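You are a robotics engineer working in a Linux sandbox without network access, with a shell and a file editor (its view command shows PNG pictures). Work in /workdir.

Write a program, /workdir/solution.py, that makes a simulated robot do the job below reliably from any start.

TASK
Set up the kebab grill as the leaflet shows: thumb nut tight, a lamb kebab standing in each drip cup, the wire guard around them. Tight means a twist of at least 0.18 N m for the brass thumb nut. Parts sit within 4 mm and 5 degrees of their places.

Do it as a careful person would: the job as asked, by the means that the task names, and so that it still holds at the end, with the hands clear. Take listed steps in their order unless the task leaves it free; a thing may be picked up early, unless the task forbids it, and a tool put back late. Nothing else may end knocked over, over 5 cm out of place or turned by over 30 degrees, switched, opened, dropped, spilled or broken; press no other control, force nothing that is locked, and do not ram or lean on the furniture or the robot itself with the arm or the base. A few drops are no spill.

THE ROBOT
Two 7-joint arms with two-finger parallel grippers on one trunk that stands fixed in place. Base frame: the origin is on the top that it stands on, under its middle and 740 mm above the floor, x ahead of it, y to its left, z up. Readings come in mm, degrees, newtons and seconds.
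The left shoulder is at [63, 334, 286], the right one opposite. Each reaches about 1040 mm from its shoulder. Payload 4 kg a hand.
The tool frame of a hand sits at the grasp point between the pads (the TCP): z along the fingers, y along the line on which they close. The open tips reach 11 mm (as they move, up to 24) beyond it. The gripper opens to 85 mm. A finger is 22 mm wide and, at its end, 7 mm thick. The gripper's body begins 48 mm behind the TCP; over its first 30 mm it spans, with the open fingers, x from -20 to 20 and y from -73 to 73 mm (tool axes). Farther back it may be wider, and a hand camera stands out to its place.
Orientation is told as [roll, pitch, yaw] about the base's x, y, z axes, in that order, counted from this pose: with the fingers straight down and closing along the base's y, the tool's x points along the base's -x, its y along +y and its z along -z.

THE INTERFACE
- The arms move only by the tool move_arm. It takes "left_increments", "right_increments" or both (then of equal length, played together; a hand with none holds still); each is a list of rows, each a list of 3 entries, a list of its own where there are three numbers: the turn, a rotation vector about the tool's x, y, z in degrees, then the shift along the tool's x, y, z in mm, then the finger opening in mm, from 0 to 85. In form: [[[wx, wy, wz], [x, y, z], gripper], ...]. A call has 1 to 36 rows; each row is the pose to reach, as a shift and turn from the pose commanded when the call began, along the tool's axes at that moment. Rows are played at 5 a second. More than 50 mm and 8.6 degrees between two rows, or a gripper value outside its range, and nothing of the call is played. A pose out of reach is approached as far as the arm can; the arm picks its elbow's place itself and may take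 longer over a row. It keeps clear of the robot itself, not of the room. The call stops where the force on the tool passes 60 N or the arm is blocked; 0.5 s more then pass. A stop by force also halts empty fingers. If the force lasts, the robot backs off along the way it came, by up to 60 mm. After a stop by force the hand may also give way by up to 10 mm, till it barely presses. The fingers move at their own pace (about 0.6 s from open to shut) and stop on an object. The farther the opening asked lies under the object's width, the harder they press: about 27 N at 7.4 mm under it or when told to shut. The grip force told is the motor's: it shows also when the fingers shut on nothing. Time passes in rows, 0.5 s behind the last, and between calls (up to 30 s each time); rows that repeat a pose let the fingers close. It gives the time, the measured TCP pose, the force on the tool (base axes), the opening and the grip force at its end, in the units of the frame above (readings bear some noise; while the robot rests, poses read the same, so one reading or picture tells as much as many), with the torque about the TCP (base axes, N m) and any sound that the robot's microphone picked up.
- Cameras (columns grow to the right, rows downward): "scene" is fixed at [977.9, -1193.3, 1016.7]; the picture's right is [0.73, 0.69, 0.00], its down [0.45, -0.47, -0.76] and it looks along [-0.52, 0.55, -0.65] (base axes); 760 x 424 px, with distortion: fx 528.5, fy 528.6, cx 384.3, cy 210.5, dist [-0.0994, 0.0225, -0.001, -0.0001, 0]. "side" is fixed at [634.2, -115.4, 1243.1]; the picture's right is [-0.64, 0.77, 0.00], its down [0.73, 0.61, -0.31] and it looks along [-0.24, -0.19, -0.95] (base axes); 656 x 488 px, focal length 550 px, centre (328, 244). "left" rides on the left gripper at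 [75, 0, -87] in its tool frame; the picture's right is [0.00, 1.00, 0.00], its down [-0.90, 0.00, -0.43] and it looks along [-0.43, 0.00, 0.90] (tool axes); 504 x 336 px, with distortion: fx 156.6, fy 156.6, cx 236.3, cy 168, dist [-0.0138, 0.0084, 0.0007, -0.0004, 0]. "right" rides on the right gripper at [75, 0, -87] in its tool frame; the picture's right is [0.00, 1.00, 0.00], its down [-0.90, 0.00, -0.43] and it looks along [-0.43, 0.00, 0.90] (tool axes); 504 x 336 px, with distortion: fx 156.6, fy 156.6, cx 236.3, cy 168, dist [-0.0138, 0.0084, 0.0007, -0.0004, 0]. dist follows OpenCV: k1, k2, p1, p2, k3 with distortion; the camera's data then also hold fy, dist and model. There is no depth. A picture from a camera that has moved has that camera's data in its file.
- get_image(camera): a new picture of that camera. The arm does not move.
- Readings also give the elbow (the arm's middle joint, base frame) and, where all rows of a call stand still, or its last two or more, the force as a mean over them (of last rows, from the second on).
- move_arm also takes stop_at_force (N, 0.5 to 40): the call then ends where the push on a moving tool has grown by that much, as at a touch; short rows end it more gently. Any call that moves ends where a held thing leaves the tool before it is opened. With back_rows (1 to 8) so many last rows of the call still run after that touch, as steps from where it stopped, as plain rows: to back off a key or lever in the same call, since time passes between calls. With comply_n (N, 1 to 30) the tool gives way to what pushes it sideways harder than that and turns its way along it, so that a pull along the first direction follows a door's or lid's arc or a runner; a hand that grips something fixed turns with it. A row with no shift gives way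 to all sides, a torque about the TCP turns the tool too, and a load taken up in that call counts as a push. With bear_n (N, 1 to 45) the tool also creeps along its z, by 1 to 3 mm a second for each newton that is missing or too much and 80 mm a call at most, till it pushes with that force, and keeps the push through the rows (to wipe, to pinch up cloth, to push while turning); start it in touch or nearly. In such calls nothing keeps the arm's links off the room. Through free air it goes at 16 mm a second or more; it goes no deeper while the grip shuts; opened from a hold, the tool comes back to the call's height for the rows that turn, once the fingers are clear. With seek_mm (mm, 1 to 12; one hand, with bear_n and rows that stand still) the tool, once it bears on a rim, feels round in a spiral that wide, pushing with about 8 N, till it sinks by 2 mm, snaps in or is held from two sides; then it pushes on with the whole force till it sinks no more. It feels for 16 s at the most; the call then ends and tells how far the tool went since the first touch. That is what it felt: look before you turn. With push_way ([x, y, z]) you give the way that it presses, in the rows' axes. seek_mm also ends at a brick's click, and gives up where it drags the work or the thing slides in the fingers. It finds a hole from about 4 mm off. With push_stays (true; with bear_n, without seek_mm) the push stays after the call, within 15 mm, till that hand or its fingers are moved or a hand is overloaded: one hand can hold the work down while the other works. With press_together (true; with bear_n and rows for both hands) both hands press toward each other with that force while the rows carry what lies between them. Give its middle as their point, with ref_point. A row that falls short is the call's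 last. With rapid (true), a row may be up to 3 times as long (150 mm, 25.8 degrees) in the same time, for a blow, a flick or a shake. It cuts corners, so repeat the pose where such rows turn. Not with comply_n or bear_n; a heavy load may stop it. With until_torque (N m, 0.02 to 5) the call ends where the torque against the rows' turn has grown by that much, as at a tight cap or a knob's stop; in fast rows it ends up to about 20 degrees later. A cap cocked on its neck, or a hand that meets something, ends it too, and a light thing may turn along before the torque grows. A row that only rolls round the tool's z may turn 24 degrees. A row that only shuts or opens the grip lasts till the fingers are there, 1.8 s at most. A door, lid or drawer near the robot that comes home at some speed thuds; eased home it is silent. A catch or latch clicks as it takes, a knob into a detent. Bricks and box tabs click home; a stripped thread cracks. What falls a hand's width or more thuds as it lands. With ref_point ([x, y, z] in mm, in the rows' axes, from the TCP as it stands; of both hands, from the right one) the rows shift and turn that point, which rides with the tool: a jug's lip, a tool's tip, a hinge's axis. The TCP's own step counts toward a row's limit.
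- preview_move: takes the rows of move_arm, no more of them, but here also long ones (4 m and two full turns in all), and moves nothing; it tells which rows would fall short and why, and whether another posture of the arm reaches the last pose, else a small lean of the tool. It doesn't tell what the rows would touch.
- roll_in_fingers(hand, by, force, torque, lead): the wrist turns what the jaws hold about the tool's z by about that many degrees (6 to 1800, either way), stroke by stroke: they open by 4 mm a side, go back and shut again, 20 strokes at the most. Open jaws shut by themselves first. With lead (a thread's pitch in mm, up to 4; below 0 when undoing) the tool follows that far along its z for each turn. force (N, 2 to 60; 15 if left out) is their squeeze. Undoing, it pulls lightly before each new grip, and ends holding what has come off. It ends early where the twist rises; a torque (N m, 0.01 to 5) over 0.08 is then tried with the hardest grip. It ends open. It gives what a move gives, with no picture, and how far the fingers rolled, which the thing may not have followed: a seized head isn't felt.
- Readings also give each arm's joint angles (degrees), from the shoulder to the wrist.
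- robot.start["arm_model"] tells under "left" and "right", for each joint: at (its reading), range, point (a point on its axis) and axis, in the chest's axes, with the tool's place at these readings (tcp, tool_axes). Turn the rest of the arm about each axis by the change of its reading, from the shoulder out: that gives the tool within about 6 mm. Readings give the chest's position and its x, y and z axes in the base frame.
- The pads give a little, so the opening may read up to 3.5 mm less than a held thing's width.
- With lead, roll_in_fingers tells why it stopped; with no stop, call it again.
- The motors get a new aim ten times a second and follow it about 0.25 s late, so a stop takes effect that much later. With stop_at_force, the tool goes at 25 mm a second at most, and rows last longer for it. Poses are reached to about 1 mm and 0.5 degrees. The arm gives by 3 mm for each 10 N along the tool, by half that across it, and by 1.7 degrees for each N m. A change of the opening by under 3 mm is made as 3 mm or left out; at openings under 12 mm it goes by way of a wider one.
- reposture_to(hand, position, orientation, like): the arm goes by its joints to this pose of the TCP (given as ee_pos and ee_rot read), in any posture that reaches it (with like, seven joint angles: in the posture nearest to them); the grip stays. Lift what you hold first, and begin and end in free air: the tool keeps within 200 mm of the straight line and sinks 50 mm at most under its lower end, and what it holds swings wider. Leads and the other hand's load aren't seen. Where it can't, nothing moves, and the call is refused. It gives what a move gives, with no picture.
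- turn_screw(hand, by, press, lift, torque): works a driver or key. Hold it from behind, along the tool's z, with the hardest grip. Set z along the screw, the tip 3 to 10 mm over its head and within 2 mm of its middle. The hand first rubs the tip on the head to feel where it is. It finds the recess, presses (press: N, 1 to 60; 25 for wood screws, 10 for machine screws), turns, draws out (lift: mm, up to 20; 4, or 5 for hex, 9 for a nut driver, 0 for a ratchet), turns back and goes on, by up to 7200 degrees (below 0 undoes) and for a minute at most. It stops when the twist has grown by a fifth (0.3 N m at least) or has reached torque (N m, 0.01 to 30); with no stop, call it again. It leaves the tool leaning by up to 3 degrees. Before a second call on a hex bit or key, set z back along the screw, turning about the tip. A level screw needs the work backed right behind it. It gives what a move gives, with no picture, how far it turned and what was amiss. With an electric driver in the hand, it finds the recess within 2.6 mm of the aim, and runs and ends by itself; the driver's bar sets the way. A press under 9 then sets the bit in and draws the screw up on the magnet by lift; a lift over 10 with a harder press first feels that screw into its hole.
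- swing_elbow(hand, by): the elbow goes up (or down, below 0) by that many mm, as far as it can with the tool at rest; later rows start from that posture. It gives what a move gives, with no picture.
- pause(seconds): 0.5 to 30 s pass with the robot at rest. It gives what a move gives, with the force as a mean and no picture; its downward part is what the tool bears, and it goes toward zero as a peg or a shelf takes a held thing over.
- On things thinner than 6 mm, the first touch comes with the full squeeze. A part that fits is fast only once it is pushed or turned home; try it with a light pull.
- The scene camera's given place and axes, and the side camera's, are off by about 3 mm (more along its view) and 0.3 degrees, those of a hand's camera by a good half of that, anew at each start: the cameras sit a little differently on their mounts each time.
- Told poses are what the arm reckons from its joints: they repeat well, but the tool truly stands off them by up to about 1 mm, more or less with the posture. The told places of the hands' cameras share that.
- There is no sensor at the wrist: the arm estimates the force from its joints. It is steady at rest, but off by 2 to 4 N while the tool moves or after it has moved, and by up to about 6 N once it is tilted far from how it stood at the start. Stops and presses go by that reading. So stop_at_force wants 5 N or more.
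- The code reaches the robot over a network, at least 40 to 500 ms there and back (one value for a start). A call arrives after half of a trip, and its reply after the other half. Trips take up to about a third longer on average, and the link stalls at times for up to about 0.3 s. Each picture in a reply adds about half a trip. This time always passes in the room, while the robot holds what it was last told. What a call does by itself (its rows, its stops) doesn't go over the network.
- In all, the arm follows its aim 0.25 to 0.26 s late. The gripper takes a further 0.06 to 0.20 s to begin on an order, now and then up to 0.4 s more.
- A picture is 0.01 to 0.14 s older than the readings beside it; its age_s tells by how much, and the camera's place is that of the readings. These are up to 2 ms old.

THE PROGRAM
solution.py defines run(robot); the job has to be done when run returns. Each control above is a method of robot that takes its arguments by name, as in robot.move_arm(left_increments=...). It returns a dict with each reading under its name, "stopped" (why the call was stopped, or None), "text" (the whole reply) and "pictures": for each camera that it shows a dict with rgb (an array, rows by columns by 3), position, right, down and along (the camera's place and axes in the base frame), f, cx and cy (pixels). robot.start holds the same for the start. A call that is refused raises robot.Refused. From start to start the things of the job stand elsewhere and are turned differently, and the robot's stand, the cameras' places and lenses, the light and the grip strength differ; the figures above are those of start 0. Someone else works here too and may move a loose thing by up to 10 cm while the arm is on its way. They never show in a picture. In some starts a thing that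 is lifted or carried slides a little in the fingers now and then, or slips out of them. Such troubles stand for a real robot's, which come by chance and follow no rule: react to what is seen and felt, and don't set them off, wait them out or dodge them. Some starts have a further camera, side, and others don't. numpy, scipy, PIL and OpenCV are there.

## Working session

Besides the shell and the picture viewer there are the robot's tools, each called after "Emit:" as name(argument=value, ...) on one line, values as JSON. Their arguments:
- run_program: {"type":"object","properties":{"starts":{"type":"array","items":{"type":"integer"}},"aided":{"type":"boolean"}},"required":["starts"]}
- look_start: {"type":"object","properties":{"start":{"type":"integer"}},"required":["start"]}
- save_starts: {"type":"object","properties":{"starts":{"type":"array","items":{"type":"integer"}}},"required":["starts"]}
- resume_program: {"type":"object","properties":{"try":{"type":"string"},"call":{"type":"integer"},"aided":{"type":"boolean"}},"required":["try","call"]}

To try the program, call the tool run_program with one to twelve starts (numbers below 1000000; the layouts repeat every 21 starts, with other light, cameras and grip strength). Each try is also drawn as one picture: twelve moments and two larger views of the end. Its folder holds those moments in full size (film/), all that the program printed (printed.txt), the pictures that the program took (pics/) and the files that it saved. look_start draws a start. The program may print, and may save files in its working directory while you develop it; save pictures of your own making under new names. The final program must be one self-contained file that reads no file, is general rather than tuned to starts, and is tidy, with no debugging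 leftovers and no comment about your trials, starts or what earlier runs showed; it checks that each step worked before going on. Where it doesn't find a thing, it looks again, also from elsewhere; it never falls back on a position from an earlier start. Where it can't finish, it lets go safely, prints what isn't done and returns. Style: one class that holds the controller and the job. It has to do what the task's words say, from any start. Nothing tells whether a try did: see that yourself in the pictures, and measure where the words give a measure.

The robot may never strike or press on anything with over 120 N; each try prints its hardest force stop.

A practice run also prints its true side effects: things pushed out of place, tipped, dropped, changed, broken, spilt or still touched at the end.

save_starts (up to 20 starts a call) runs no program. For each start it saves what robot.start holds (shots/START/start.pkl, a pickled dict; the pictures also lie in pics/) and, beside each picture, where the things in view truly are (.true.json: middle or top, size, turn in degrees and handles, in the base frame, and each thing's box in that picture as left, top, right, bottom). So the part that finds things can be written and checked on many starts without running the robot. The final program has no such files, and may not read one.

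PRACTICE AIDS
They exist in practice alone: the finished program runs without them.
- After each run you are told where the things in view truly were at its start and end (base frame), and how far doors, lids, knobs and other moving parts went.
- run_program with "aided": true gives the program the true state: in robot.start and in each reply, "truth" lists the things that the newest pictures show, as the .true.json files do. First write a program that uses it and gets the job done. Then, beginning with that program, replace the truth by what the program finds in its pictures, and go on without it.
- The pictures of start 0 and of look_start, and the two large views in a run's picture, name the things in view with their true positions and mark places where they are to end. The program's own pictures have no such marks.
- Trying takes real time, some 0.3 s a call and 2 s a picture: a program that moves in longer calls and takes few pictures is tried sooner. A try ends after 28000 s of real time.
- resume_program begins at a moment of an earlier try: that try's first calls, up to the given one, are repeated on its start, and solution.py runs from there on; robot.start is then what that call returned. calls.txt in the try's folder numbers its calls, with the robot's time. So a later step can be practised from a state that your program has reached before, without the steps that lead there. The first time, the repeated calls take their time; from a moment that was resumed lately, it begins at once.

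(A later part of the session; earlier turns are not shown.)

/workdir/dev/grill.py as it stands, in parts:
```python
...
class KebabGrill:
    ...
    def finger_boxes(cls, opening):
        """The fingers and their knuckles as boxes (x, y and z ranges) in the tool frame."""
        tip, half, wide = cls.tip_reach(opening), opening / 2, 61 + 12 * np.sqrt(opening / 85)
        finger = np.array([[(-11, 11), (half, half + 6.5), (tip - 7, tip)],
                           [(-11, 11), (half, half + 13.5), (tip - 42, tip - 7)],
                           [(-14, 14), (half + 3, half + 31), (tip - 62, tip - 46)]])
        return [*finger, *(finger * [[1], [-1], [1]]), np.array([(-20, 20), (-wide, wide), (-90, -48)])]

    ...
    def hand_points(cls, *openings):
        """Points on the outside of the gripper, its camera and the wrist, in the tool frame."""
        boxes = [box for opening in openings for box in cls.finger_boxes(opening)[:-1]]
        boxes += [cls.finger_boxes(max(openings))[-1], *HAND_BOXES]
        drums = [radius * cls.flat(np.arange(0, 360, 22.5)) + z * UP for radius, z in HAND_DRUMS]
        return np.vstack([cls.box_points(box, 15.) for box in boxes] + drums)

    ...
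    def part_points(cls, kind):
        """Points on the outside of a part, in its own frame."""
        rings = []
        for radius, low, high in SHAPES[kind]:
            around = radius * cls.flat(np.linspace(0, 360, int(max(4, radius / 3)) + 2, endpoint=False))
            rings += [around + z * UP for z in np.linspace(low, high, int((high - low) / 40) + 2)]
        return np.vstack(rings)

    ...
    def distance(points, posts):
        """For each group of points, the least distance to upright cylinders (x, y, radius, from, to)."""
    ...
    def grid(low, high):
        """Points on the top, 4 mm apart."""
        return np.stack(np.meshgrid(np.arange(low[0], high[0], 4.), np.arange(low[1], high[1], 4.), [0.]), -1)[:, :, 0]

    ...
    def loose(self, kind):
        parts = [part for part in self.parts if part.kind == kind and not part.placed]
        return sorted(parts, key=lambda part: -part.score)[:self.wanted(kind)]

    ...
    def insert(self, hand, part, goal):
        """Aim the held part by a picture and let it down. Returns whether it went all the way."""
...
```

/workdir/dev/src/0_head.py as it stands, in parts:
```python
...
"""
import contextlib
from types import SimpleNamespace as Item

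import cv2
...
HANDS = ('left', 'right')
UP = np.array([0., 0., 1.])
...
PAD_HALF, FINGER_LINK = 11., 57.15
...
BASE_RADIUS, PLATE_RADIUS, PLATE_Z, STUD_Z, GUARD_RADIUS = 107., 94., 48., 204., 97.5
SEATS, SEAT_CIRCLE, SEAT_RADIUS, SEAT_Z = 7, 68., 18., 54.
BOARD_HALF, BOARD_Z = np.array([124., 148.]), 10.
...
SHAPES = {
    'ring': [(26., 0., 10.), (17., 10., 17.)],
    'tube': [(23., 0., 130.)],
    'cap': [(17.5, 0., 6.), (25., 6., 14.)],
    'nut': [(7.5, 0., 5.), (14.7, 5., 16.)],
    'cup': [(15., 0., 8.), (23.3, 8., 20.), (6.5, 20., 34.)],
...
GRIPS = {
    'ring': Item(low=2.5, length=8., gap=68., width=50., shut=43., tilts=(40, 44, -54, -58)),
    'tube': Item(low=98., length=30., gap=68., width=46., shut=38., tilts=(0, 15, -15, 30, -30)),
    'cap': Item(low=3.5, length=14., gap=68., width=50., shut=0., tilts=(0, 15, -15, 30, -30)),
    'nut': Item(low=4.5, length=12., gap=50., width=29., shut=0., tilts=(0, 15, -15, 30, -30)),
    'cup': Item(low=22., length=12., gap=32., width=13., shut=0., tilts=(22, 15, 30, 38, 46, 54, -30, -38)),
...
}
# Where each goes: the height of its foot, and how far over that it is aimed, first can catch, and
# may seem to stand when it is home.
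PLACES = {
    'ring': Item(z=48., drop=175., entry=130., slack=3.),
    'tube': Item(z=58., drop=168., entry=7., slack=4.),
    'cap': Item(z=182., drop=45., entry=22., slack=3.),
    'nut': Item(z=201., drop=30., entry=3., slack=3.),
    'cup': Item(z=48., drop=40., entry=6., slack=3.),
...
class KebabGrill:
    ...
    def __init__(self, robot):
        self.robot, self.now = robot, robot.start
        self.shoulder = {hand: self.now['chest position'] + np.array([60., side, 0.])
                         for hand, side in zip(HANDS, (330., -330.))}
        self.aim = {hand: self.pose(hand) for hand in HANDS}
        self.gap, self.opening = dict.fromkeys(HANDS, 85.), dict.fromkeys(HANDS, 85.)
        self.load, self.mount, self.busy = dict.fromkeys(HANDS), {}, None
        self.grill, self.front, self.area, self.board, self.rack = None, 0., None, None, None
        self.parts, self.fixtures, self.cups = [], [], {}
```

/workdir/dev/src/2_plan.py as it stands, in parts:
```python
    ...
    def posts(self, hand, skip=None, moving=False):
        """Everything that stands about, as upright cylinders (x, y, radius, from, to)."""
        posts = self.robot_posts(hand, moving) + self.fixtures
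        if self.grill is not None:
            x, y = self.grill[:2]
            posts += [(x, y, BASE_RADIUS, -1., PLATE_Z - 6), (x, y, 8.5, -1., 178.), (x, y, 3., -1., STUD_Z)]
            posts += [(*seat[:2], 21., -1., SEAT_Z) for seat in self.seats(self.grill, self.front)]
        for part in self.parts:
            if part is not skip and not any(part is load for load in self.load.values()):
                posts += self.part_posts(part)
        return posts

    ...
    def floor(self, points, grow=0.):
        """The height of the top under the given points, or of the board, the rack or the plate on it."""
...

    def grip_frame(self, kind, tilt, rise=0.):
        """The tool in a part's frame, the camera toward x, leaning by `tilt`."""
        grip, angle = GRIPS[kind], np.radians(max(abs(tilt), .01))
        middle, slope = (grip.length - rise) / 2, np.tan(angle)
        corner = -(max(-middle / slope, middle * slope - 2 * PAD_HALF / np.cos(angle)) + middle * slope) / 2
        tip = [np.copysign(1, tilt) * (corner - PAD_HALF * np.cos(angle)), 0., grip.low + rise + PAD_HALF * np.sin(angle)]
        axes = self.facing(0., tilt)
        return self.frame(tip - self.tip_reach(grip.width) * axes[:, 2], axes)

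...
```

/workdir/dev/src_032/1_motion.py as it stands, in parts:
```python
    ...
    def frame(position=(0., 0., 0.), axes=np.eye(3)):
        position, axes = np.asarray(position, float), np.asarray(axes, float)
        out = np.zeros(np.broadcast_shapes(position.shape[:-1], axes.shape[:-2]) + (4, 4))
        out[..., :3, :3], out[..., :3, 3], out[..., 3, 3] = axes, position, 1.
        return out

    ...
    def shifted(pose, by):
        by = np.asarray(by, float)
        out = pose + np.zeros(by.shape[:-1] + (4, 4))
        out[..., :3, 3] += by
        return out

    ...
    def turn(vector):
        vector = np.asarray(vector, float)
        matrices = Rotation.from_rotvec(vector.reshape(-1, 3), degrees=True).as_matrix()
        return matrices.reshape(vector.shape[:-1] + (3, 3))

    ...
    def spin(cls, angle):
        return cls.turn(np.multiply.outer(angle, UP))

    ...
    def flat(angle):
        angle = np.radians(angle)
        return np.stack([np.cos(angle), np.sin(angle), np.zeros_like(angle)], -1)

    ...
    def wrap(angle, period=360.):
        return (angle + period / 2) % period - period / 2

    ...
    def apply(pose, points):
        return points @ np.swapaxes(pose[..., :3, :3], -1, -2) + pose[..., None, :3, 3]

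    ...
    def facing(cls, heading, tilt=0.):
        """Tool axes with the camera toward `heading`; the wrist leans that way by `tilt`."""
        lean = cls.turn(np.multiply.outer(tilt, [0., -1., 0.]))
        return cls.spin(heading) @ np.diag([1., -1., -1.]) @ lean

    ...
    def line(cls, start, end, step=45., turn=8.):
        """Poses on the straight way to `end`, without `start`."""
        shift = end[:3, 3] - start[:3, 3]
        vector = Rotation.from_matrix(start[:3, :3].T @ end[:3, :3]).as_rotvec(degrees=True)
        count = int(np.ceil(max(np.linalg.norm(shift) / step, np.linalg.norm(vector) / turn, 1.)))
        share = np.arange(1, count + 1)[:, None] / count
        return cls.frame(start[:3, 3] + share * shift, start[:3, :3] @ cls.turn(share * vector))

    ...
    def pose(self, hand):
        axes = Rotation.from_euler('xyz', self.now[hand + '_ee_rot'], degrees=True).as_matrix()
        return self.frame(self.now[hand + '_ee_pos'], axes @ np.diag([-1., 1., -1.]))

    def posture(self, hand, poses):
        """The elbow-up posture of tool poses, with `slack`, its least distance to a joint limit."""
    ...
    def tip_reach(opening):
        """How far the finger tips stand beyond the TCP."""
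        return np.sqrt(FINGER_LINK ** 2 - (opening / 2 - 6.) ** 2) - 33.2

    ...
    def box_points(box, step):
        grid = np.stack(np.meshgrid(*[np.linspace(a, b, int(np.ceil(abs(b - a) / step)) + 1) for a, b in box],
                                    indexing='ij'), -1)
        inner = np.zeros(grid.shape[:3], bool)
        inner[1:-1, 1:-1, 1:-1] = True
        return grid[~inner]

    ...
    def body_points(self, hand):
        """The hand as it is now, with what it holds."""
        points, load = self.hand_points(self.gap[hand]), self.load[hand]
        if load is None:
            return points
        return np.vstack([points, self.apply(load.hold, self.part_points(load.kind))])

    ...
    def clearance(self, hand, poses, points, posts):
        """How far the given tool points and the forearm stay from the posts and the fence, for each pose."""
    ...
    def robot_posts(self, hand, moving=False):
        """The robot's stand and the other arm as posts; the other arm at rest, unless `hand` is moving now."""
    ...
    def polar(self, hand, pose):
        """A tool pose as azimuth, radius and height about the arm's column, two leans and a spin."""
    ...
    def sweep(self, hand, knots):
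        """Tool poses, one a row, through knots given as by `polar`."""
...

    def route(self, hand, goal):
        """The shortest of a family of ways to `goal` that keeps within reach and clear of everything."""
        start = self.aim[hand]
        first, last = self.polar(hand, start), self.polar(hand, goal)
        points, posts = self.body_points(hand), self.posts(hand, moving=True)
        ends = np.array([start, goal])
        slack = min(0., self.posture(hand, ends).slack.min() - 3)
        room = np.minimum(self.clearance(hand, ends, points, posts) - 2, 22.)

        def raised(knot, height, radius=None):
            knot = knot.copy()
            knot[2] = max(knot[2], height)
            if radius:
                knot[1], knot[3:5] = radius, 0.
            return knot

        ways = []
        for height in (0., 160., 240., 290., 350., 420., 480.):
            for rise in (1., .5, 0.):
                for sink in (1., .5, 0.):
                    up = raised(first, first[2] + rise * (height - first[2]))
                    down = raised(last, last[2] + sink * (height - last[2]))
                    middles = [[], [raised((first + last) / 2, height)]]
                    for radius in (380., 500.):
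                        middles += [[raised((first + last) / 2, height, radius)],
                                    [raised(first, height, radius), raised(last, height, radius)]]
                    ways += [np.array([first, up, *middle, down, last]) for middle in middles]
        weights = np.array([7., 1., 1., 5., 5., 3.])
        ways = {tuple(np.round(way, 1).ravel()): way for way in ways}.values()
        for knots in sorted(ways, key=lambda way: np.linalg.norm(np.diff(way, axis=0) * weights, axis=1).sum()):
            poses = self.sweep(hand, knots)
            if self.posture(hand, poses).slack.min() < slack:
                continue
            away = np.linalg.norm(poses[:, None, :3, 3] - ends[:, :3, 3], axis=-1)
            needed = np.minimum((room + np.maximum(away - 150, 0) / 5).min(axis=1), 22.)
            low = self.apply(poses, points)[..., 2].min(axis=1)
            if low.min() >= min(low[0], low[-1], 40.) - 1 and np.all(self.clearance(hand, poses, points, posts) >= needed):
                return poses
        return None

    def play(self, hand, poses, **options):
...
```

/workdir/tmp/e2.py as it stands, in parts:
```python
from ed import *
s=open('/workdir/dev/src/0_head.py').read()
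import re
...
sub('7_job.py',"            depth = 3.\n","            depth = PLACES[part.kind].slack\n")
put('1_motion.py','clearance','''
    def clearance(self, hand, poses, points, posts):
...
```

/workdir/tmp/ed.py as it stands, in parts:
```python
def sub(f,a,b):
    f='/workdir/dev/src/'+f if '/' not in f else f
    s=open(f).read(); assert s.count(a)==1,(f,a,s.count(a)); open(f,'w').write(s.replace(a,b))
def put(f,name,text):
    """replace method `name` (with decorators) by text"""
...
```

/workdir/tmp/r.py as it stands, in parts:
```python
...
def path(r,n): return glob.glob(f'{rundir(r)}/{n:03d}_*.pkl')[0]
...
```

```bash
cd /workdir && cat dev/trace.py dev/build.py tmp/ed.py tmp/r.py tmp/mk.py tmp/exp.py tmp/b1.py tmp/cases.py tmp/g2.py; ls; ls runs 2>/dev/null | tail -20
```

```text
# ======== development tracing ========
def _trace():
    import pickle, time, sys
    np.set_printoptions(precision=1, suppress=True, linewidth=220)
    K = KebabGrill
    count, last = [0], [None]
    LOG = open("log.txt", "w")

    def say(s, *a):
        print(file=LOG, flush=True, *[f"[{s.now['time']:.0f}|{time.process_time():.0f}]", *a])

    def pp(p):
        return f"{p.kind}{p.pose[:3, 3]}/{np.degrees(np.arccos(np.clip(p.pose[2, 2], -1, 1))):.0f}"

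    def wrap(name, after):
        old = getattr(K, name)

        def new(s, *a, **k):
            pre = {id(x): (x.pose.copy(), getattr(x, 'hold', np.eye(4)).copy()) for x in a if isinstance(x, Item) and hasattr(x, 'kind')}
            try:
                r = old(s, *a, **k)
            except Exception as e:
                say(s, '!!', name, 'raised', repr(e)[:300])
                raise
            after(s, r, pre, *a, **k)
            return r
        setattr(K, name, new)

    def snap(s, camera):
        r = s.robot.get_image(camera=camera)
        count[0] += 1
        f, names = sys._getframe(1), []
        while f:
            if f.f_code.co_name not in ('new', '<listcomp>', 'look'):
                names.append(f.f_code.co_name)
                kind = f.f_locals.get('kind')
                if f.f_code.co_name == 'install':
                    names = names[:1] + [kind]
                    break
            f = f.f_back
        else:
            names = names[:1]
        state = {k: v for k, v in s.__dict__.items() if k not in ('robot', 'now')}
        now = {k: v for k, v in s.now.items() if k not in ('pictures', 'arm_model')}
        pickle.dump(dict(now, pictures=r['pictures'], truth=r.get('truth'), state=state), open(f"{count[0]:03d}_{'_'.join(names)}.pkl", 'wb'))
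        v = s.view_of(r['pictures'][camera], camera)
        v.n = count[0]
        last[0] = v
        return v
    K.snap = snap

    def scores(s, p, views):
        return np.array([100 * s.match(v, p.kind, p.pose[None], .7)[0] for v in views]).round()

    def held(s, h):
        L = s.now
        return f"op {L[h + '_opening']} F {L[h + '_force']} stop {(L['stopped'] or '')[:90]}"

    wrap('find_grill', lambda s, r, pre, *a: say(s, 'grill', s.grill, round(s.front, 1)))
    wrap('calibrate', lambda s, r, pre, h, v: say(s, 'cal', h, len(v), s.mount[h][:3, 3], s.grill, round(s.front, 1)))
    wrap('note', lambda s, r, pre, f: say(s, 'parts', s.board and (s.board.middle[:2], round(s.board.yaw)), ' '.join(f'{pp(p)}:{p.score:.2f}' for p in s.parts if not p.placed)))
    wrap('choose', lambda s, r, pre, k, g: say(s, '== choose', pp(r[0]), 'seat', g.seat, 'final' if r[1].final else f'RELAY {r[1].pose[:3, 3]}', r[2].hand, f'score {r[2].score:.1f} lean {np.degrees(np.arccos(min(1, -r[2].put[2, 2]))):.0f}'))
    wrap('examine', lambda s, r, pre, p, v: say(s, 'examine', [x.n for x in v], pp(p), 'moved', p.pose[:3, 3] - pre[id(p)][0][:3, 3], scores(s, p, v), '' if r else '!! MISSING'))
    wrap('take', lambda s, r, pre, p, g, pl: say(s, 'take', 'ok' if r else '!! FAILED', held(s, pl.hand)))
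    wrap('find_tip', lambda s, r, pre, h, p, t: say(s, 'tip', count[0], None if p.hole is None else p.hole - p.pose[:3, 3], 'foot moved', p.hold[:3, 3] - pre[id(p)][1][:3, 3]))
    wrap('refit_hold', lambda s, r, pre, p, v: say(s, 'hold', v.n, 'foot moved', p.hold[:3, 3] - pre[id(p)][1][:3, 3], 'turned', s.swing(pre[id(p)][1][:3, 2], p.hold[:3, 2]), round(100 * s.match(v, p.kind, (v.tool @ p.hold)[None], .7)[0])))
    wrap('target', lambda s, r, pre, k, g, v: say(s, 'target', r - g.pose[:3, 3]))
    wrap('track', lambda s, r, pre, v: say(s, 'track', v[0].n, s.grill, '%.1f shows %.2f' % (s.front, r)))
    wrap('lower', lambda s, r, pre, h, g, z, st: (r or z < 0) and say(s, 'lower', 'height %.1f' % s.height(h, g), held(s, h)[:60], '' if s.height(h, g) < 3 else '!! HIGH'))
    wrap('feel_in', lambda s, r, pre, h: say(s, 'seek', [l for l in s.now['text'].split('\n') if 'first touch' in l], held(s, h)))
    wrap('seated', lambda s, r, pre, p, g: say(s, 'seated', count[0], pp(p), p.pose[:3, 3] - s.goal(p.kind, g.seat).pose[:3, 3], scores(s, p, [last[0]]), '' if r else '!! NOT SEATED'))
    wrap('tighten', lambda s, r, pre, h, p: say(s, 'tight', s.now[h + '_ee_pos'], s.now[h + '_joint angles']))
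    wrap('follow', lambda s, r, pre, h, g: r or say(s, '!! no way', h, s.aim[h][:3, 3], g[:3, 3]))
    for name in ('search', 'survey', 'recover', 'set_aside'):
        wrap(name, lambda s, r, pre, *a, name=name: say(s, '--', name, count[0]))
    for name in ('put', 'lift', 'install'):
        wrap(name, lambda *a: None)
    wrap('run', lambda s, r, pre: say(s, 'END', ' '.join(f'{k}:{s.wanted(k)}' for k in PLACES)))


_trace()
import glob,sys
s=''.join(open(f).read() for f in sorted(glob.glob('/workdir/dev/src/*.py')))
open('/workdir/dev/grill.py','w').write(s)
open('/workdir/solution.py','w').write(s+('' if 'final' in sys.argv else open('/workdir/dev/trace.py').read()))
def sub(f,a,b):
    f='/workdir/dev/src/'+f if '/' not in f else f
    s=open(f).read(); assert s.count(a)==1,(f,a,s.count(a)); open(f,'w').write(s.replace(a,b))
def put(f,name,text):
    """replace method `name` (with decorators) by text"""
    import re
    f='/workdir/dev/src/'+f; s=open(f).read()
    m=re.search(r'(    @\w+\n)?    def '+name+r'\(.*?(?=\n\n    (?:def |@|# -)|\n\n\ndef |\n*\Z)',s,re.S); assert m,name
    rest=s[m.end():]
    s=s[:m.start()]+text.strip('\n')+rest if text.strip() else s[:m.start()]+rest.lstrip('\n')
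    open(f,'w').write(s if s.endswith('\n') else s+'\n')
import sys,pickle,glob,json,time,copy
sys.path.insert(0,'/workdir/dev')
from grill import *
import grill
np.set_printoptions(precision=1,suppress=True,linewidth=220)
KIND={'ceramic ring':'ring','glass tube':'tube','tube cap':'cap','drip cup':'cup','lamb kebab':'kebab'}
def rundir(r): return glob.glob(f'/workdir/runs/{r}*')[0] if not r.startswith('/') else r
def path(r,n): return glob.glob(f'{rundir(r)}/{n:03d}_*.pkl')[0]
def load(f):
    """state and view as at that picture"""
    d=pickle.load(open(f,'rb')); A=KebabGrill.__new__(KebabGrill); A.__dict__.update(d['state']); A.now=d
    if isinstance(A.board,Item): A.board=A.frame(A.board.middle,A.spin(A.board.yaw))
    A.__dict__.setdefault("rack",None)
    c,p=list(d['pictures'].items())[0]; v=A.view_of(p,c); v.truth=d.get('truth'); v.file=f
    return A,v
def L(r,n): return load(path(r,n))
def crop(A,v,c,half=32,sc=4):
    u=A.project(v,np.array(c,float))
    im=cv2.getRectSubPix(np.ascontiguousarray(v.rgb),(2*half+1,2*half+1),tuple(map(float,u)))
    return cv2.resize(im,None,fx=sc,fy=sc,interpolation=cv2.INTER_CUBIC).clip(0,255).astype(np.uint8)
def draw(A,v,kind,pose,half=32,sc=4,marks=True):
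    c=pose[:3,3]+pose[:3,2]*SHAPES[kind][-1][2]/2; im=crop(A,v,c,half,sc); u=A.project(v,c); m=MARKS[kind]
    for r,z in [(r,z) for r,z,w in m.rims]*marks:
        px=(A.project(v,A.apply(pose,r*A.flat(np.arange(0,360,20.))+z*UP))-u+half+.5)*sc-.5
        for p in px: cv2.circle(im,tuple(np.round(p).astype(int).tolist()),1,(0,255,0),-1)
    return im
def sheet(ims,cols,out='/workdir/tmp/a.png',labels=None):
    h=max(i.shape[0] for i in ims); w=max(i.shape[1] for i in ims); W=np.zeros((h*-(-len(ims)//cols),w*cols,3),np.uint8)
    for k,i in enumerate(ims):
        y,x=k//cols*h,k%cols*w; W[y:y+i.shape[0],x:x+i.shape[1]]=i
        if labels: cv2.putText(W,str(labels[k]),(x+3,y+14),0,.45,(255,255,0),1)
    cv2.imwrite(out,W[...,::-1])
def tilt(P): return np.degrees(np.arccos(np.clip(P[2,2],-1,1)))
"""python tmp/mk.py RUN PICTURE body.py : a solution.py that restores the state of that picture and runs body(A)"""
import sys,glob,pickle,base64,subprocess
sys.path.insert(0,'/workdir/tmp')
subprocess.run(['python','/workdir/dev/build.py'])
f=glob.glob(f'/workdir/runs/{sys.argv[1]}/{int(sys.argv[2]):03d}_*.pkl')[0]
st=pickle.load(open(f,'rb'))['state']
s=open('/workdir/solution.py').read()+'\n'+open(sys.argv[3]).read()+f'''
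def run(robot):
    import pickle,base64
    A=KebabGrill(robot); aim=A.aim
    A.__dict__.update(pickle.loads(base64.b64decode({base64.b64encode(pickle.dumps(st))!r})))
    A.aim=aim
    body(A)
'''
open('/workdir/solution.py','w').write(s)
"""python tmp/exp.py body.py : a solution.py that runs body(A) from the start"""
import sys,subprocess
subprocess.run(['python','/workdir/dev/build.py'])
s=open('/workdir/solution.py').read()+'\n'+open(sys.argv[1]).read()+'''
def run(robot):
    body(KebabGrill(robot))
'''
open('/workdir/solution.py','w').write(s)
def body(A):
    rng=np.random.default_rng(int(A.now['left_ee_pos'][0]*10)%1000)
    A.prepare()
    def shots(point,far,near,hand):
        views=[v for h,s in ((0.,45.),(90.,-45.)) for v in A.look(point+[0,s,0],far,heading=h)]
        return views
    def truth(name):
        return [t for t in A.robot.get_image(camera=A.busy).get('truth') or [] if name in t['name']]
    A.fixtures=A.fixtures+[(0.,0.,3000.,-1.,0.)]
    for kind in ['kebab']*7+['cup']*7+['cap','ring','nut']:
        try:
            if not A.loose(kind): continue
            part=A.loose(kind)[0]
            spot=Item(pose=A.frame(part.pose[:3,3]*[1,1,0]+[0,0,250 if kind=='kebab' else 100]),drop=10.,entry=2.,seat=None,final=False)
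            plan=A.plan(part,spot)
            if not plan: A.forget(part); continue
            start=part.pose[:3,3].copy()
            plan=A.take(part,spot,plan)
            if not plan: A.forget(part); continue
            hand=plan.hand
            to=(A.grill-start)*[1,1,0]; to/=np.linalg.norm(to)
            if kind=='kebab':
                by=rng.uniform(-35,10)*UP if rng.random()<.6 else rng.uniform(10,60)*UP+rng.uniform(0,20)*to
                A.move(hand,A.shifted(A.aim[hand],by))
            else:
                g=A.shifted(A.aim[hand],rng.uniform(0,60)*UP+rng.uniform(0,40)*to+[-15,0,0])
                g[:3,:3]=g[:3,:3]@A.turn([0,rng.choice([-1,1])*(30 if kind=='cup' else 45),0])
                if A.posture(hand,g).slack>0 and A.clearance(hand,g[None],A.body_points(hand),A.posts(hand))[0]>15: A.move(hand,g)
            point=(A.pose(hand)@part.hold)[:3,3]
            A.fingers(hand,GRIPS[kind].width+5); A.load[hand]=None; A.forget(part)
            A.rise(hand,60.)
            keep=A.fixtures; A.fixtures=keep+[(0.,0.,3000.,-1.,70.)]
            views=shots(point*[1,1,0],330.,0,hand)
            known=getattr(A,'known',[])
            name={'kebab':'kebab','cup':'cup','cap':'cap','ring':'ring','nut':'xx'}[kind]
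            ts=[t for t in truth(name) if all(np.linalg.norm(np.subtract(t['centre'],A.middle(p)))>14 for p in A.parts) and all(np.linalg.norm(np.subtract(t['centre'],k))>5 for k in known)]
            ts.sort(key=lambda t:np.linalg.norm(t['centre']-point))
            c=np.array(ts[0]['centre']) if ts else point*[1,1,0]
            A.known=known+[c]
            print(kind,'from',start.round(),'h',round(point[2]-start[2]),'->',ts and (ts[0]['centre'],ts[0]['tilt'],ts[0]['yaw']),'pic',views and views[0].n)
            if ts or kind=='nut':
                for h in (0.,60.,120.): A.look(c,260. if kind=='kebab' else 190.,heading=h,slant=25.)
            A.fixtures=keep+[(c[0],c[1],30.,-1.,45.)]
        except (RuntimeError,A.robot.Refused) as e:
            print(kind,'error',str(e)[:80])
            for h in HANDS:
                if A.load[h]: A.forget(A.load[h]); A.load[h]=None; A.fingers(h,60.); A.rise(h,50.)
# run, first picture (2 far, 1 extra, 3 near), kind, centre, tilt
SMALL=[('033_start5',112,'cup',[476,-127,17],138),('033_start13',92,'cup',[533,-486,22],33),('033_start13',99,'cup',[324,-574,27],139),
('033_start13',127,'ring',[336,-419,24],106),('033_start19',107,'cup',[341,-383,17],180),('033_start19',121,'cap',[153,-465,12],18),
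('033_start5',105,'cup',[248,-204,28],6),('033_start5',75,'cup',[422,-589,17],0),('033_start5',82,'cup',[481,-382,17],0),('033_start5',119,'ring',[210,-174,19],0),
('033_start13',120,'cap',[278,-553,17],0),('033_start19',114,'cup',[438,-510,18],6),('033_start19',89,'cup',[154,-693,18],6),('033_start19',128,'ring',[215,-427,19],0),
('033_start5',126,'nut',[134,-461,8],-1),('033_start19',135,'nut',[299,-699,8],-1)]
KEB=[('033_start5',29,[273,96,60],76),('033_start5',45,[357,123,39],112),('033_start13',29,[366,-200,59],76),('033_start13',42,[447,13,13],90),
('033_start13',63,[518,-231,23],101),('033_start13',71,[415,-21,13],90),('033_start19',29,[185,26,36],110),('033_start19',42,[214,-124,12],90),
('033_start19',50,[333,45,12],90),('033_start19',63,[287,-58,48],90),('033_start19',71,[140,-66,33],108)]
from r import *; from cases import *
SMALL[-2]=('033_start5',126,'nut',[112.5,-424,8],180); SMALL[-1]=('033_start19',135,'nut',[249,-698,14.5],90)
rng=np.random.default_rng(1)
def views(r,n):
    vs=[]
    for i in range(5):
        try: A,v=L(r,n+i); vs.append(v)
        except IndexError: pass
    A.rack=A.frame(A.grill+[50,194,0]); return A,vs
if __name__=='__main__':
  for r,n,k,c,t in SMALL*('s' in sys.argv)+[(r,n,'kebab',c,t) for r,n,c,t in KEB]*('k' in sys.argv):
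    A,vs=views(r,n); out=f'{r[4:]} {n} {k} {t}'
    for name,use in (('far',vs[:2]),('near',vs[2:])):
        t0=time.time(); p,s=A.fit_anyhow(use,k,np.array(c,float)+rng.normal(0,3,3),2 if name=='far' else 5)
        out+=f"  | {name} tilt {tilt(p):.0f} {p[:3,3]+p[:3,2]*SHAPES[k][-1][2]/2-c} s {s:.2f} {time.time()-t0:.1f}s"
    print(out)
dev
log.txt
pics
runs
shots
solution.py
start0
tmp
024_start1
024_start12
024_start4
024_start5
025_start12
026_start12
027_start5
028_start12
029_start4
030_start4
031_start4
032_start0
032_start11
032_start16
032_start2
032_start3
032_start8
033_start13
033_start19
033_start5
```

View /workdir/start0/pics/000_side.png

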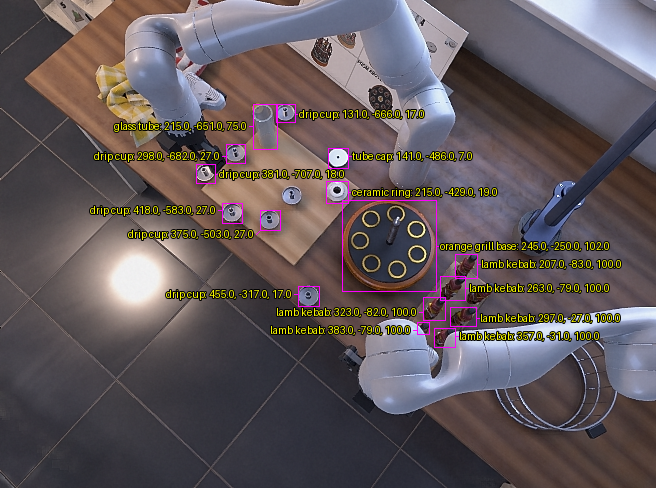

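```bash
cd /workdir && cp -r dev/src dev/src_034pre && ls runs/032_start11 | head -30; ls runs/032_start11 | tail -12; grep -c . runs/032_start11/log.txt; tail -22 runs/032_start11/log.txt | cut -c1-200
```

```text
001_find_grill.pkl
002_check_camera.pkl
003_check_camera.pkl
004_check_camera.pkl
005_check_camera.pkl
006_check_camera.pkl
007_check_camera.pkl
008_check_camera.pkl
009_check_camera.pkl
010_survey.pkl
011_survey.pkl
012_survey.pkl
013_survey.pkl
014_survey.pkl
015_survey.pkl
016_survey.pkl
017_survey.pkl
018_survey.pkl
019_survey.pkl
020_survey.pkl
021_survey.pkl
022_view_rack.pkl
023_view_rack.pkl
024_view_rack.pkl
025_view_rack.pkl
026_take_ring.pkl
027_take_ring.pkl
028_insert_ring.pkl
029_seated_ring.pkl
030_take_tube.pkl
104_seated_kebab.pkl
105_take_guard.pkl
106_take_guard.pkl
107_insert_guard.pkl
108_seated_guard.pkl
calls.txt
film
film.png
log.txt
pics
printed.txt
solution.py
207
[1133|39] == choose kebab[380.1 371.2  10. ]/0 seat 6 final left score 16.0 lean 15
[1135|39] examine [100] kebab[377.7 372.5  10. ]/0 moved [-2.4  1.3  0. ] [75.] 
[1137|39] examine [100, 101] kebab[377.9 372.2  10. ]/0 moved [ 0.2 -0.3  0. ] [73. 76.] 
[1145|39] tip 102 [ 6. -4. 25.] foot moved [ 6.7  0.  -2. ]
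[1145|39] take ok op 12.7 F [0.4, -0.6, -0.4] stop 
[1152|39] hold 103 foot moved [0. 0. 0.] turned [0. 0. 0.] 3
[1152|39] track 103 [244.  199.1   0. ] 0.0 shows 2.68
[1152|39] target [ 0.5 -1.8  0. ]
[1165|39] lower height 0.2 op 12.7 F [1.1, 1.8, 0.1] stop stopped in row 7 (left hand): 
[1170|40] track 104 [243.2 199.9   0. ] 0.1 shows 2.48
[1170|40] seated 104 kebab[286.  146.6  58. ]/2 [0. 0. 0.] [40.] 
[1170|40] == choose guard[228.8 703.5   0.6]/1 seat None final left score 8.6 lean 0
[1177|40] examine [105] guard[226.5 702.7   0. ]/0 moved [-2.3 -0.7 -0.6] [71.] 
[1180|41] examine [105, 106] guard[226.4 703.5   0. ]/0 moved [-0.   0.7  0. ] [70. 54.] 
[1190|41] take ok op 4.8 F [-0.4, 0.2, -3.7] stop 
[1196|41] hold 107 foot moved [0.9 6.7 3.1] turned [-1.8  0.7  0. ] 34
[1196|41] track 107 [243.2 200.3   0. ] -1.3 shows 1.33
[1196|41] target [-0.   0.4  0. ]
[1211|42] lower height 3.7 op 3.6 F [1.6, -1.1, -1.0] stop stopped in row 11 (left hand !! HIGH
[1216|42] track 108 [243.4 200.2   0. ] 0.1 shows 2.69
[1216|42] seated 108 guard[243.4 201.7  40. ]/0 [0.  1.4 0. ] [49.] 
[1223|42] END ring:0 tube:0 cap:0 nut:0 cup:0 kebab:0 guard:0
```

```bash
cd /workdir && cat > tmp/e1.py <<'EOF'
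import sys; sys.path.insert(0,'/workdir/tmp')
from ed import *
sub('0_head.py','''# Where each goes:''','''# Where the pads may hold a part that lies awkwardly (from, to, width), and the tilts at which it may
# be set down on the way; let go at a small tilt, it falls upright.
ZONES = {'ring': [(0., 10., 50.)], 'tube': [(70., 125., 46.)], 'cap': [(6., 14., 50.)], 'nut': [(5., 16., 29.)],
         'cup': [(21., 34., 13.), (8., 20., 46.), (0., 8., 30.)], 'kebab': [(148., 180., 12.5)], 'guard': []}
RESTS = {'ring': (0, 25, 45, 60, 180), 'tube': (0, 90), 'cap': (0, 25, 45, 60, 70, 180), 'nut': (0, 25, 45, 58, 90, 180),
         'cup': (0, 20, 35, 60, 80, 138), 'kebab': (90,), 'guard': (0,)}
# Where each goes:''')
sub('0_head.py','''        self.parts, self.fixtures, self.cups = [], [], {}''','''        self.parts, self.cups, self.unknown, self.misses = [], {}, [], []''')

put('1_motion.py','route','''
    def route(self, hand, goal):
        """The shortest of a family of ways to `goal` that keeps within reach and clear of everything.
        A load is kept back from the table's front edge if that can be done."""
        start, load = self.aim[hand], self.load[hand]
        first, last = self.polar(hand, start), self.polar(hand, goal)
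        points, posts = self.body_points(hand), self.posts(hand, moving=True)
        ends = np.array([start, goal])
        slack = min(0., self.posture(hand, ends).slack.min() - 3)
        room = np.minimum(self.clearance(hand, ends, points, posts) - 2, 22.)

        def raised(knot, height, radius=None):
            knot = knot.copy()
            knot[2] = max(knot[2], height)
            if radius:
                knot[1], knot[3:5] = radius, 0.
            return knot

        def heights(poses):
            body = self.apply(poses, points)
            return (body[..., 2] - self.floor(body, 12.)).min(axis=1)

        ways = []
        for height in (0., 100., 160., 240., 290., 350., 420., 480.):
            for rise in (1., .5, 0.):
                for sink in (1., .5, 0.):
                    up = raised(first, first[2] + rise * (height - first[2]))
                    down = raised(last, last[2] + sink * (height - last[2]))
                    middles = [[], [raised((first + last) / 2, height)]]
                    for radius in (380., 500.):
                        middles += [[raised((first + last) / 2, height, radius)],
                                    [raised(first, height, radius), raised(last, height, radius)]]
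                    ways += [np.array([first, up, *middle, down, last]) for middle in middles]
        weights, lowest = np.array([7., 1., 1., 5., 5., 3.]), min(heights(ends).min(), 30.) - 1
        ways = sorted({tuple(np.round(way, 1).ravel()): way for way in ways}.values(),
                      key=lambda way: np.linalg.norm(np.diff(way, axis=0) * weights, axis=1).sum())
        for margin in (0., 80., np.inf) if load else (np.inf,):
            for knots in ways:
                poses = self.sweep(hand, knots)
                if load:
                    ahead = (np.r_[ends, poses] @ load.hold @ [0., 0., SHAPES[load.kind][-1][2] / 2, 1.])[:, :1]
                    poses = self.shifted(poses, np.minimum(max(*ahead[:2, 0], self.grill[0] + 40) + margin - ahead[2:], 0) * [1, 0, 0])
                if self.posture(hand, poses).slack.min() < slack:
                    continue
                away = np.linalg.norm(poses[:, None, :3, 3] - ends[:, :3, 3], axis=-1)
                needed = np.minimum((room + np.maximum(away - 150, 0) / 5).min(axis=1), 22.)
                if heights(poses).min() >= lowest and np.all(self.clearance(hand, poses, points, posts) >= needed):
                    return np.vstack([self.line(before, after, 49., 8.5) for before, after in zip([start, *poses], poses)])
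        return None
''')
sub('2_plan.py','self.robot_posts(hand, moving) + self.fixtures','self.robot_posts(hand, moving) + self.unknown')
s=open('dev/src/2_plan.py').read()
s=s[:s.index('    def grip_frame(')]+'''    def sunk(self, poses, points, grow=0.):
        """How deep the lowest of the points is under the floor, for each pose."""
        body = self.apply(poses, points)
        return (self.floor(body, grow) - body[..., 2]).max(axis=-1)

    def grip_frame(self, kind, tilt, rise=0.):
        """The tool in a part's frame, the camera toward x, leaning by `tilt`."""
        grip, angle = GRIPS[kind], np.radians(max(abs(tilt), .01))
        middle, slope = (grip.length - rise) / 2, np.tan(angle)
        corner = -(max(-middle / slope, middle * slope - 2 * PAD_HALF / np.cos(angle)) + middle * slope) / 2
        tip = [np.copysign(1, tilt) * (corner - PAD_HALF * np.cos(angle)), 0., grip.low + rise + PAD_HALF * np.sin(angle)]
        axes = self.facing(0., tilt)
        return self.frame(tip - self.tip_reach(grip.width) * axes[:, 2], axes)

    def alike(self, kind, pose):
        """The poses at which a part looks the same as at `pose`."""
        poses = pose @ self.frame(axes=self.spin(np.arange(0., 360., 180. if kind == 'guard' else 10.)))
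        if kind == 'tube' and pose[2, 2] < .5:
            return np.r_[poses, poses @ self.frame(130 * UP, self.turn([180., 0., 0.]))]
        return poses

    def usual_grips(self, kind):
        """The ways to hold an upright part; the guard is held by its top wire, between two kebabs."""
        usual = GRIPS[kind]
        if kind == 'guard':
            frames = [(0., self.frame(GUARD_RADIUS * self.flat(angle) + 156.5 * UP, self.facing(angle + side)))
                      for angle in (np.arange(SEATS) + .5) * 360 / SEATS - 90 for side in (-90, 90)
                      if abs(self.wrap(angle, 180.)) > 25]
        else:
            frames = [(.08 * abs(abs(tilt) - abs(usual.tilts[0])) + rise + (tilt < 0), self.grip_frame(kind, tilt, rise))
                      for tilt in usual.tilts for rise in (0., 2.5)]
        return [Item(cost=cost, local=local, gap=usual.gap, width=usual.width, shut=usual.shut, pivot=usual.low, odd=False)
                for cost, local in frames]

    def odd_grips(self, part):
        """For each zone of a part and each tilt of the tool, the grip with the longest contact that stays over the floor."""
        kind, grips = part.kind, []
        solid = np.vstack([np.c_[self.box_points([(-radius, radius), (low, high)] + [(0., 0.)], 2.5)[:, :2], [radius] * 1 * np.ones(1)] for radius, low, high in []] or [np.zeros((0, 3))])
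        return grips
'''
EOF
echo
```

```text
(no output)
```

```bash
cd /workdir && python - <<'EOF'
s=open('tmp/e1.py').read()
s=s[:s.index("s=open('dev/src/2_plan.py').read()")]
s+='''
s=open('dev/src/2_plan.py').read()
s=s[:s.index('    def grip_frame(')]+open('tmp/plan_new.txt').read()
open('dev/src/2_plan.py','w').write(s)
'''
open('tmp/e1.py','w').write(s)
EOF
cat > tmp/plan_new.txt <<'EOF'
    def sunk(self, poses, points, grow=0.):
        """For each pose, how deep the lowest of the points is under the floor."""
        body = self.apply(poses, points)
        return (self.floor(body, grow) - body[..., 2]).max(axis=-1)

    def grip_frame(self, kind, tilt, rise=0.):
        """The tool in a part's frame, the camera toward x, leaning by `tilt`."""
        grip, angle = GRIPS[kind], np.radians(max(abs(tilt), .01))
        middle, slope = (grip.length - rise) / 2, np.tan(angle)
        corner = -(max(-middle / slope, middle * slope - 2 * PAD_HALF / np.cos(angle)) + middle * slope) / 2
        tip = [np.copysign(1, tilt) * (corner - PAD_HALF * np.cos(angle)), 0., grip.low + rise + PAD_HALF * np.sin(angle)]
        axes = self.facing(0., tilt)
        return self.frame(tip - self.tip_reach(grip.width) * axes[:, 2], axes)

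    def alike(self, kind, pose):
        """The poses at which a part looks the same as at `pose`."""
        poses = pose @ self.frame(axes=self.spin(np.arange(0., 360., 180. if kind == 'guard' else 10.)))
        if kind == 'tube' and pose[2, 2] < .5:
            return np.r_[poses, poses @ self.frame(130 * UP, self.turn([180., 0., 0.]))]
        return poses

    def usual_grips(self, kind):
        """The ways to hold an upright part; the guard is held by its top wire, between two kebabs."""
        usual = GRIPS[kind]
        if kind == 'guard':
            frames = [(0., self.frame(GUARD_RADIUS * self.flat(angle) + 156.5 * UP, self.facing(angle + side)))
                      for angle in (np.arange(SEATS) + .5) * 360 / SEATS - 90 for side in (-90, 90)
                      if abs(self.wrap(angle, 180.)) > 25]
        else:
            frames = [(.08 * abs(abs(tilt) - abs(usual.tilts[0])) + rise + (tilt < 0), self.grip_frame(kind, tilt, rise))
                      for tilt in usual.tilts for rise in (0., 2.5)]
        return [Item(cost=cost, local=local, gap=usual.gap, width=usual.width, shut=usual.shut, pivot=usual.low, odd=False)
                for cost, local in frames]

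    def odd_grips(self, part):
        """For each zone of a part as it lies, and each tilt of the tool, the grip with the longest contact."""
        solid, poses = [(0., 0., *drum) for drum in SHAPES[part.kind]], self.alike(part.kind, part.pose)[:36]
        level = abs(poses[:, 2, 1]).argmin()
        sides, depths = (grid.ravel() for grid in np.meshgrid(np.arange(-7.5, 8., 2.5), [2., 4., 6.5, 10., 15.]))
        grips = {}
        for low, high, width in ZONES[part.kind]:
            tip, pivot = self.tip_reach(width), (low + high) / 2
            shut, spread = (np.vstack([self.box_points(box, 8.) for box in self.finger_boxes(width + more)]) for more in (4, 18))
            touched = np.stack(np.meshgrid([-2., 0., 2.], [0.], np.arange(low + .5, high)), -1).reshape(-1, 3)
            for pose, tilt in itertools.product(poses[[level, level - 18]], np.arange(-180., 180., 7.5)):
                axes = self.facing(0., tilt)
                if pose[2, :3] @ axes[:, 2] > -.3:
                    continue
                frames = self.frame(pivot * UP - np.c_[sides, 0 * sides, tip - depths] @ axes.T, axes)
                x, _, z = np.moveaxis(self.apply(np.linalg.inv(frames), touched), -1, 0)
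                contact = ((abs(x) < PAD_HALF - 1) & (z < tip - 1) & (z > tip - 36)).sum(axis=1) / 3
                costs = .5 * np.maximum(10 - contact, 0) + 3 * (1 - contact / (high - low)) + .05 * abs(sides) + .02 * depths
                for index in np.argsort(costs):
                    way = self.shifted(frames[index], np.multiply.outer([0., 12., 24.], pose[2, :3]))
                    fingers = np.vstack([self.apply(way[0], shut), *self.apply(way, spread)])
                    if contact[index] > 4.5 and self.sunk(pose, fingers, 3.) < -1.5 and self.distance(fingers[None], solid) > 1:
                        grips[low, tilt, index] = Item(cost=costs[index], local=frames[index], gap=width + 18, width=width,
                                                       shut=max(GRIPS[part.kind].shut, width - 6.5), pivot=pivot, odd=True)
                        break
        return list(grips.values())

    def rate(self, hand, poses, lifts, points, posts):
        """How well the tool can come straight down to each pose; under 0 it can't."""
        way = self.shifted(poses[:, None], np.multiply.outer(lifts, UP))
        slack = self.posture(hand, way).slack.min(axis=1)
        score = np.where(slack < 0, slack - 50, slack)
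        good = np.flatnonzero(slack >= 0)
        if len(good):
            room = self.clearance(hand, way[good].reshape(-1, 4, 4), points, posts).reshape(len(good), -1).min(axis=1)
            room = np.where(self.sunk(poses[good], points, 3.) > -1., -5., room)
            score[good] = np.minimum(np.minimum(slack[good], 12.), room - 2) + .05 * (
                np.minimum(slack[good], 30.) + np.minimum(room, 30.)) * (room > 2)
        return score

    def best_pick(self, hand, part, grip):
        """The best side to take a part from, and its rating; a side that has failed is a last choice."""
        poses = self.alike(part.kind, part.pose) @ grip.local
        score = self.rate(hand, poses, [0., 20., 45., 75.], self.hand_points(grip.gap, grip.width), self.posts(hand, part))
        score -= 8 * abs(poses[:, 2, 1]) * (score > 8)
        for miss in self.misses:
            again = (np.linalg.norm(poses[:, :3, 3] - miss[:3, 3], axis=1) < 25) & (abs(poses[:, :3, 1] @ miss[:3, 1]) > .85)
            score[again & (score > 0) & (poses[:, :3, 2] @ miss[:3, 2] > .9)] /= 10
        return score.max(), poses[score.argmax()]

    def best_put(self, hand, part, grip, goal):
        """The best side to put a part down from, and its rating. On a stopover it may fall the last bit."""
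        poses, posts = goal.poses @ grip.local, np.array(self.posts(hand, part))
        points, fall = self.hand_points(grip.width + goal.spread, grip.width), 0.
        if not goal.final:
            fall = np.clip(self.sunk(poses, self.box_points([(-11, 11), (-40, 40), (0, self.tip_reach(grip.width))], 99.)) + 2, 0, 9)
            poses = self.shifted(poses, fall[:, None] * UP)
        elif part.kind != 'guard':
            under = (np.hypot(*(posts[:, :2] - goal.pose[:2, 3]).T) < 5) & (posts[:, 2] > 15)
            posts[under, 4] = np.minimum(posts[under, 4], goal.pose[2, 3] - 12)
        score = self.rate(hand, poses, np.linspace(0., goal.drop, 4), points, posts) * (1 - fall / 30)
        return score.max(), poses[score.argmax()]

    def plan(self, part, grips, goals, hands=HANDS):
        """The best hand, grip and two tool poses that take a part to one of the goals, or None."""
        best = None
        for grip, hand in itertools.product(sorted(grips, key=lambda grip: grip.cost), hands):
            take = None
            for goal in goals:
                if best is not None and best.score > min(15., 1.1 * (take or 15.) + 1.5) - grip.cost - goal.cost:
                    continue
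                take, pick = self.best_pick(hand, part, grip) if take is None else (take, pick)
                if take < 0:
                    break
                leave, put = self.best_put(hand, part, grip, goal)
                score = min(take, leave) + .1 * max(take, leave) - grip.cost - goal.cost
                if leave >= 0 and (best is None or score > best.score):
                    best = Item(score=score, part=part, hand=hand, grip=grip, goal=goal, pick=pick, put=put, grips=grips)
        return best

    def goal(self, kind, seat=None, cost=0.):
        """The place of a part on the grill."""
        place = PLACES[kind]
        foot = self.grill if seat is None else self.seats(self.grill, self.front)[seat]
        if kind == 'kebab':
            foot = self.cups[seat].pose[:3, 3] * [1, 1, 0]
        pose = self.frame(foot + place.z * UP, self.spin(self.front + 90))
        return Item(pose=pose, poses=pose[None] if kind == 'guard' else self.alike(kind, pose), drop=place.drop,
                    entry=place.entry, spread=12., seat=seat, cost=cost, final=True)

    def goals(self, kind):
        """The free places for a kind of part; of the seats, those nearest to a shoulder come first."""
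        if kind not in ('cup', 'kebab'):
            return [self.goal(kind)]
        seats, taken = self.seats(self.grill, self.front), [part.seat for part in self.parts if part.placed and part.kind == kind]
        order = np.argsort(np.min([np.linalg.norm(seats - spot, axis=1) for spot in self.shoulder.values()], axis=0))
        return [self.goal(kind, seat, 2. * rank) for rank, seat in enumerate(seat for seat in order if seat not in taken)]

    def resting(self, kind, spots, headings, tilt):
        """Poses of a part that rests on the floor with its middle over the spots, tilted toward the headings."""
        axes = self.spin(headings) @ self.turn([0., tilt, 0.])
        poses = self.frame(spots - SHAPES[kind][-1][2] / 2 * axes[..., 2], axes)
        return self.shifted(poses, self.sunk(poses, self.part_points(kind))[..., None] * UP)

    def free_poses(self, part):
        """Poses on free level spots, upright or for a kebab lying; first those near, on the board and off the edge."""
        back, right, left = self.area
        spots = self.grid((back + 40, right + 40), (self.grill[0] + 150, left - 40))[::15, ::15].reshape(-1, 1, 3)
        costs = (np.linalg.norm(spots - (self.middle(part) + self.grill) / 2, axis=-1) - 100 * (self.floor(spots) == BOARD_Z)
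                 + 2 * np.maximum(spots[..., 0] - self.grill[0] - 70, 0))
        headings, tilt = (np.arange(0., 360., 45.), 90.) if part.kind == 'kebab' else (np.zeros(1), 0.)
        poses = self.resting(part.kind, spots[costs.ravel().argsort()], headings, tilt).reshape(-1, 4, 4)
        body = self.apply(poses, self.part_points(part.kind))
        level = np.ptp(np.c_[self.floor(body, 15.), self.floor(body, -15.)], axis=1) == 0
        return poses[level & (self.distance(body, self.posts(HANDS[0], part)) > 35) & (self.floor(body).max(axis=1) <= BOARD_Z)]

    def relay(self, part, goals):
        """A plan that sets a part down in the open and more upright, so that another grip can take it on."""
        kind, start, stops, onward = part.kind, part.pose, [], None
        for part.pose in self.free_poses(part)[:60]:
            if all(np.linalg.norm(stop.pose[:3, 3] - part.pose[:3, 3]) > 80 for stop in stops) and len(stops) < 5:
                onward = onward or (self.odd_grips(part) if kind == 'kebab' else self.usual_grips(kind))
                plan = self.plan(part, onward, goals)
                if plan and plan.score > 2:
                    stops.append(Item(pose=part.pose, spot=self.middle(part) * [1, 1, 0], cost=len(stops) / 2 - plan.score / 4))
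        part.pose, headings = start, np.arange(0., 360., 10.)
        grips = self.odd_grips(part) + (self.usual_grips(kind) if start[2, 2] > .5 else [])
        return self.plan(part, grips, [
            Item(poses=self.alike(kind, stop.pose) if kind == 'kebab' else
                 np.concatenate([self.resting(kind, stop.spot, headings, side) for side in {tilt, -tilt}]),
                 drop=45., spread=40. if kind == 'cup' else 20., cost=stop.cost + 4. + 2.5 * rank + 8 * (tilt > 59), final=False)
            for rank, tilt in enumerate(RESTS[kind]) for stop in stops])

    def choose(self, kind):
        """The plan for the next part of a kind: what has fallen comes first, and a stopover last."""
        goals, plans = self.goals(kind), []
        parts = sorted(self.loose(kind), key=lambda part: not part.fallen)
        for part in parts:
            if kind == 'kebab' and not self.stands(kind, part.pose):
                plan = self.plan(part, self.odd_grips(part), goals)
            else:
                plan = self.plan(part, self.usual_grips(kind), goals) if part.pose[2, 2] > .5 else None
            if part.fallen and (plan is None or plan.score < -8):
                plan = self.relay(part, goals) or plan
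            plans += [plan] if plan else []
            if plan and (part.fallen or plan.score > 9):
                return plan
        for part in parts:
            plans = plans or [plan for plan in [not part.fallen and self.relay(part, goals)] if plan]
        if not plans:
            raise RuntimeError(f'no hand gets a grip on a {kind}')
        return max(plans, key=lambda plan: plan.score)
EOF
python tmp/e1.py && python - <<'EOF'
import sys; sys.path.insert(0,'/workdir/tmp')
from ed import *
sub('0_head.py','import contextlib\n','import contextlib\nimport itertools\n')
EOF
```

```text
(no output)
```

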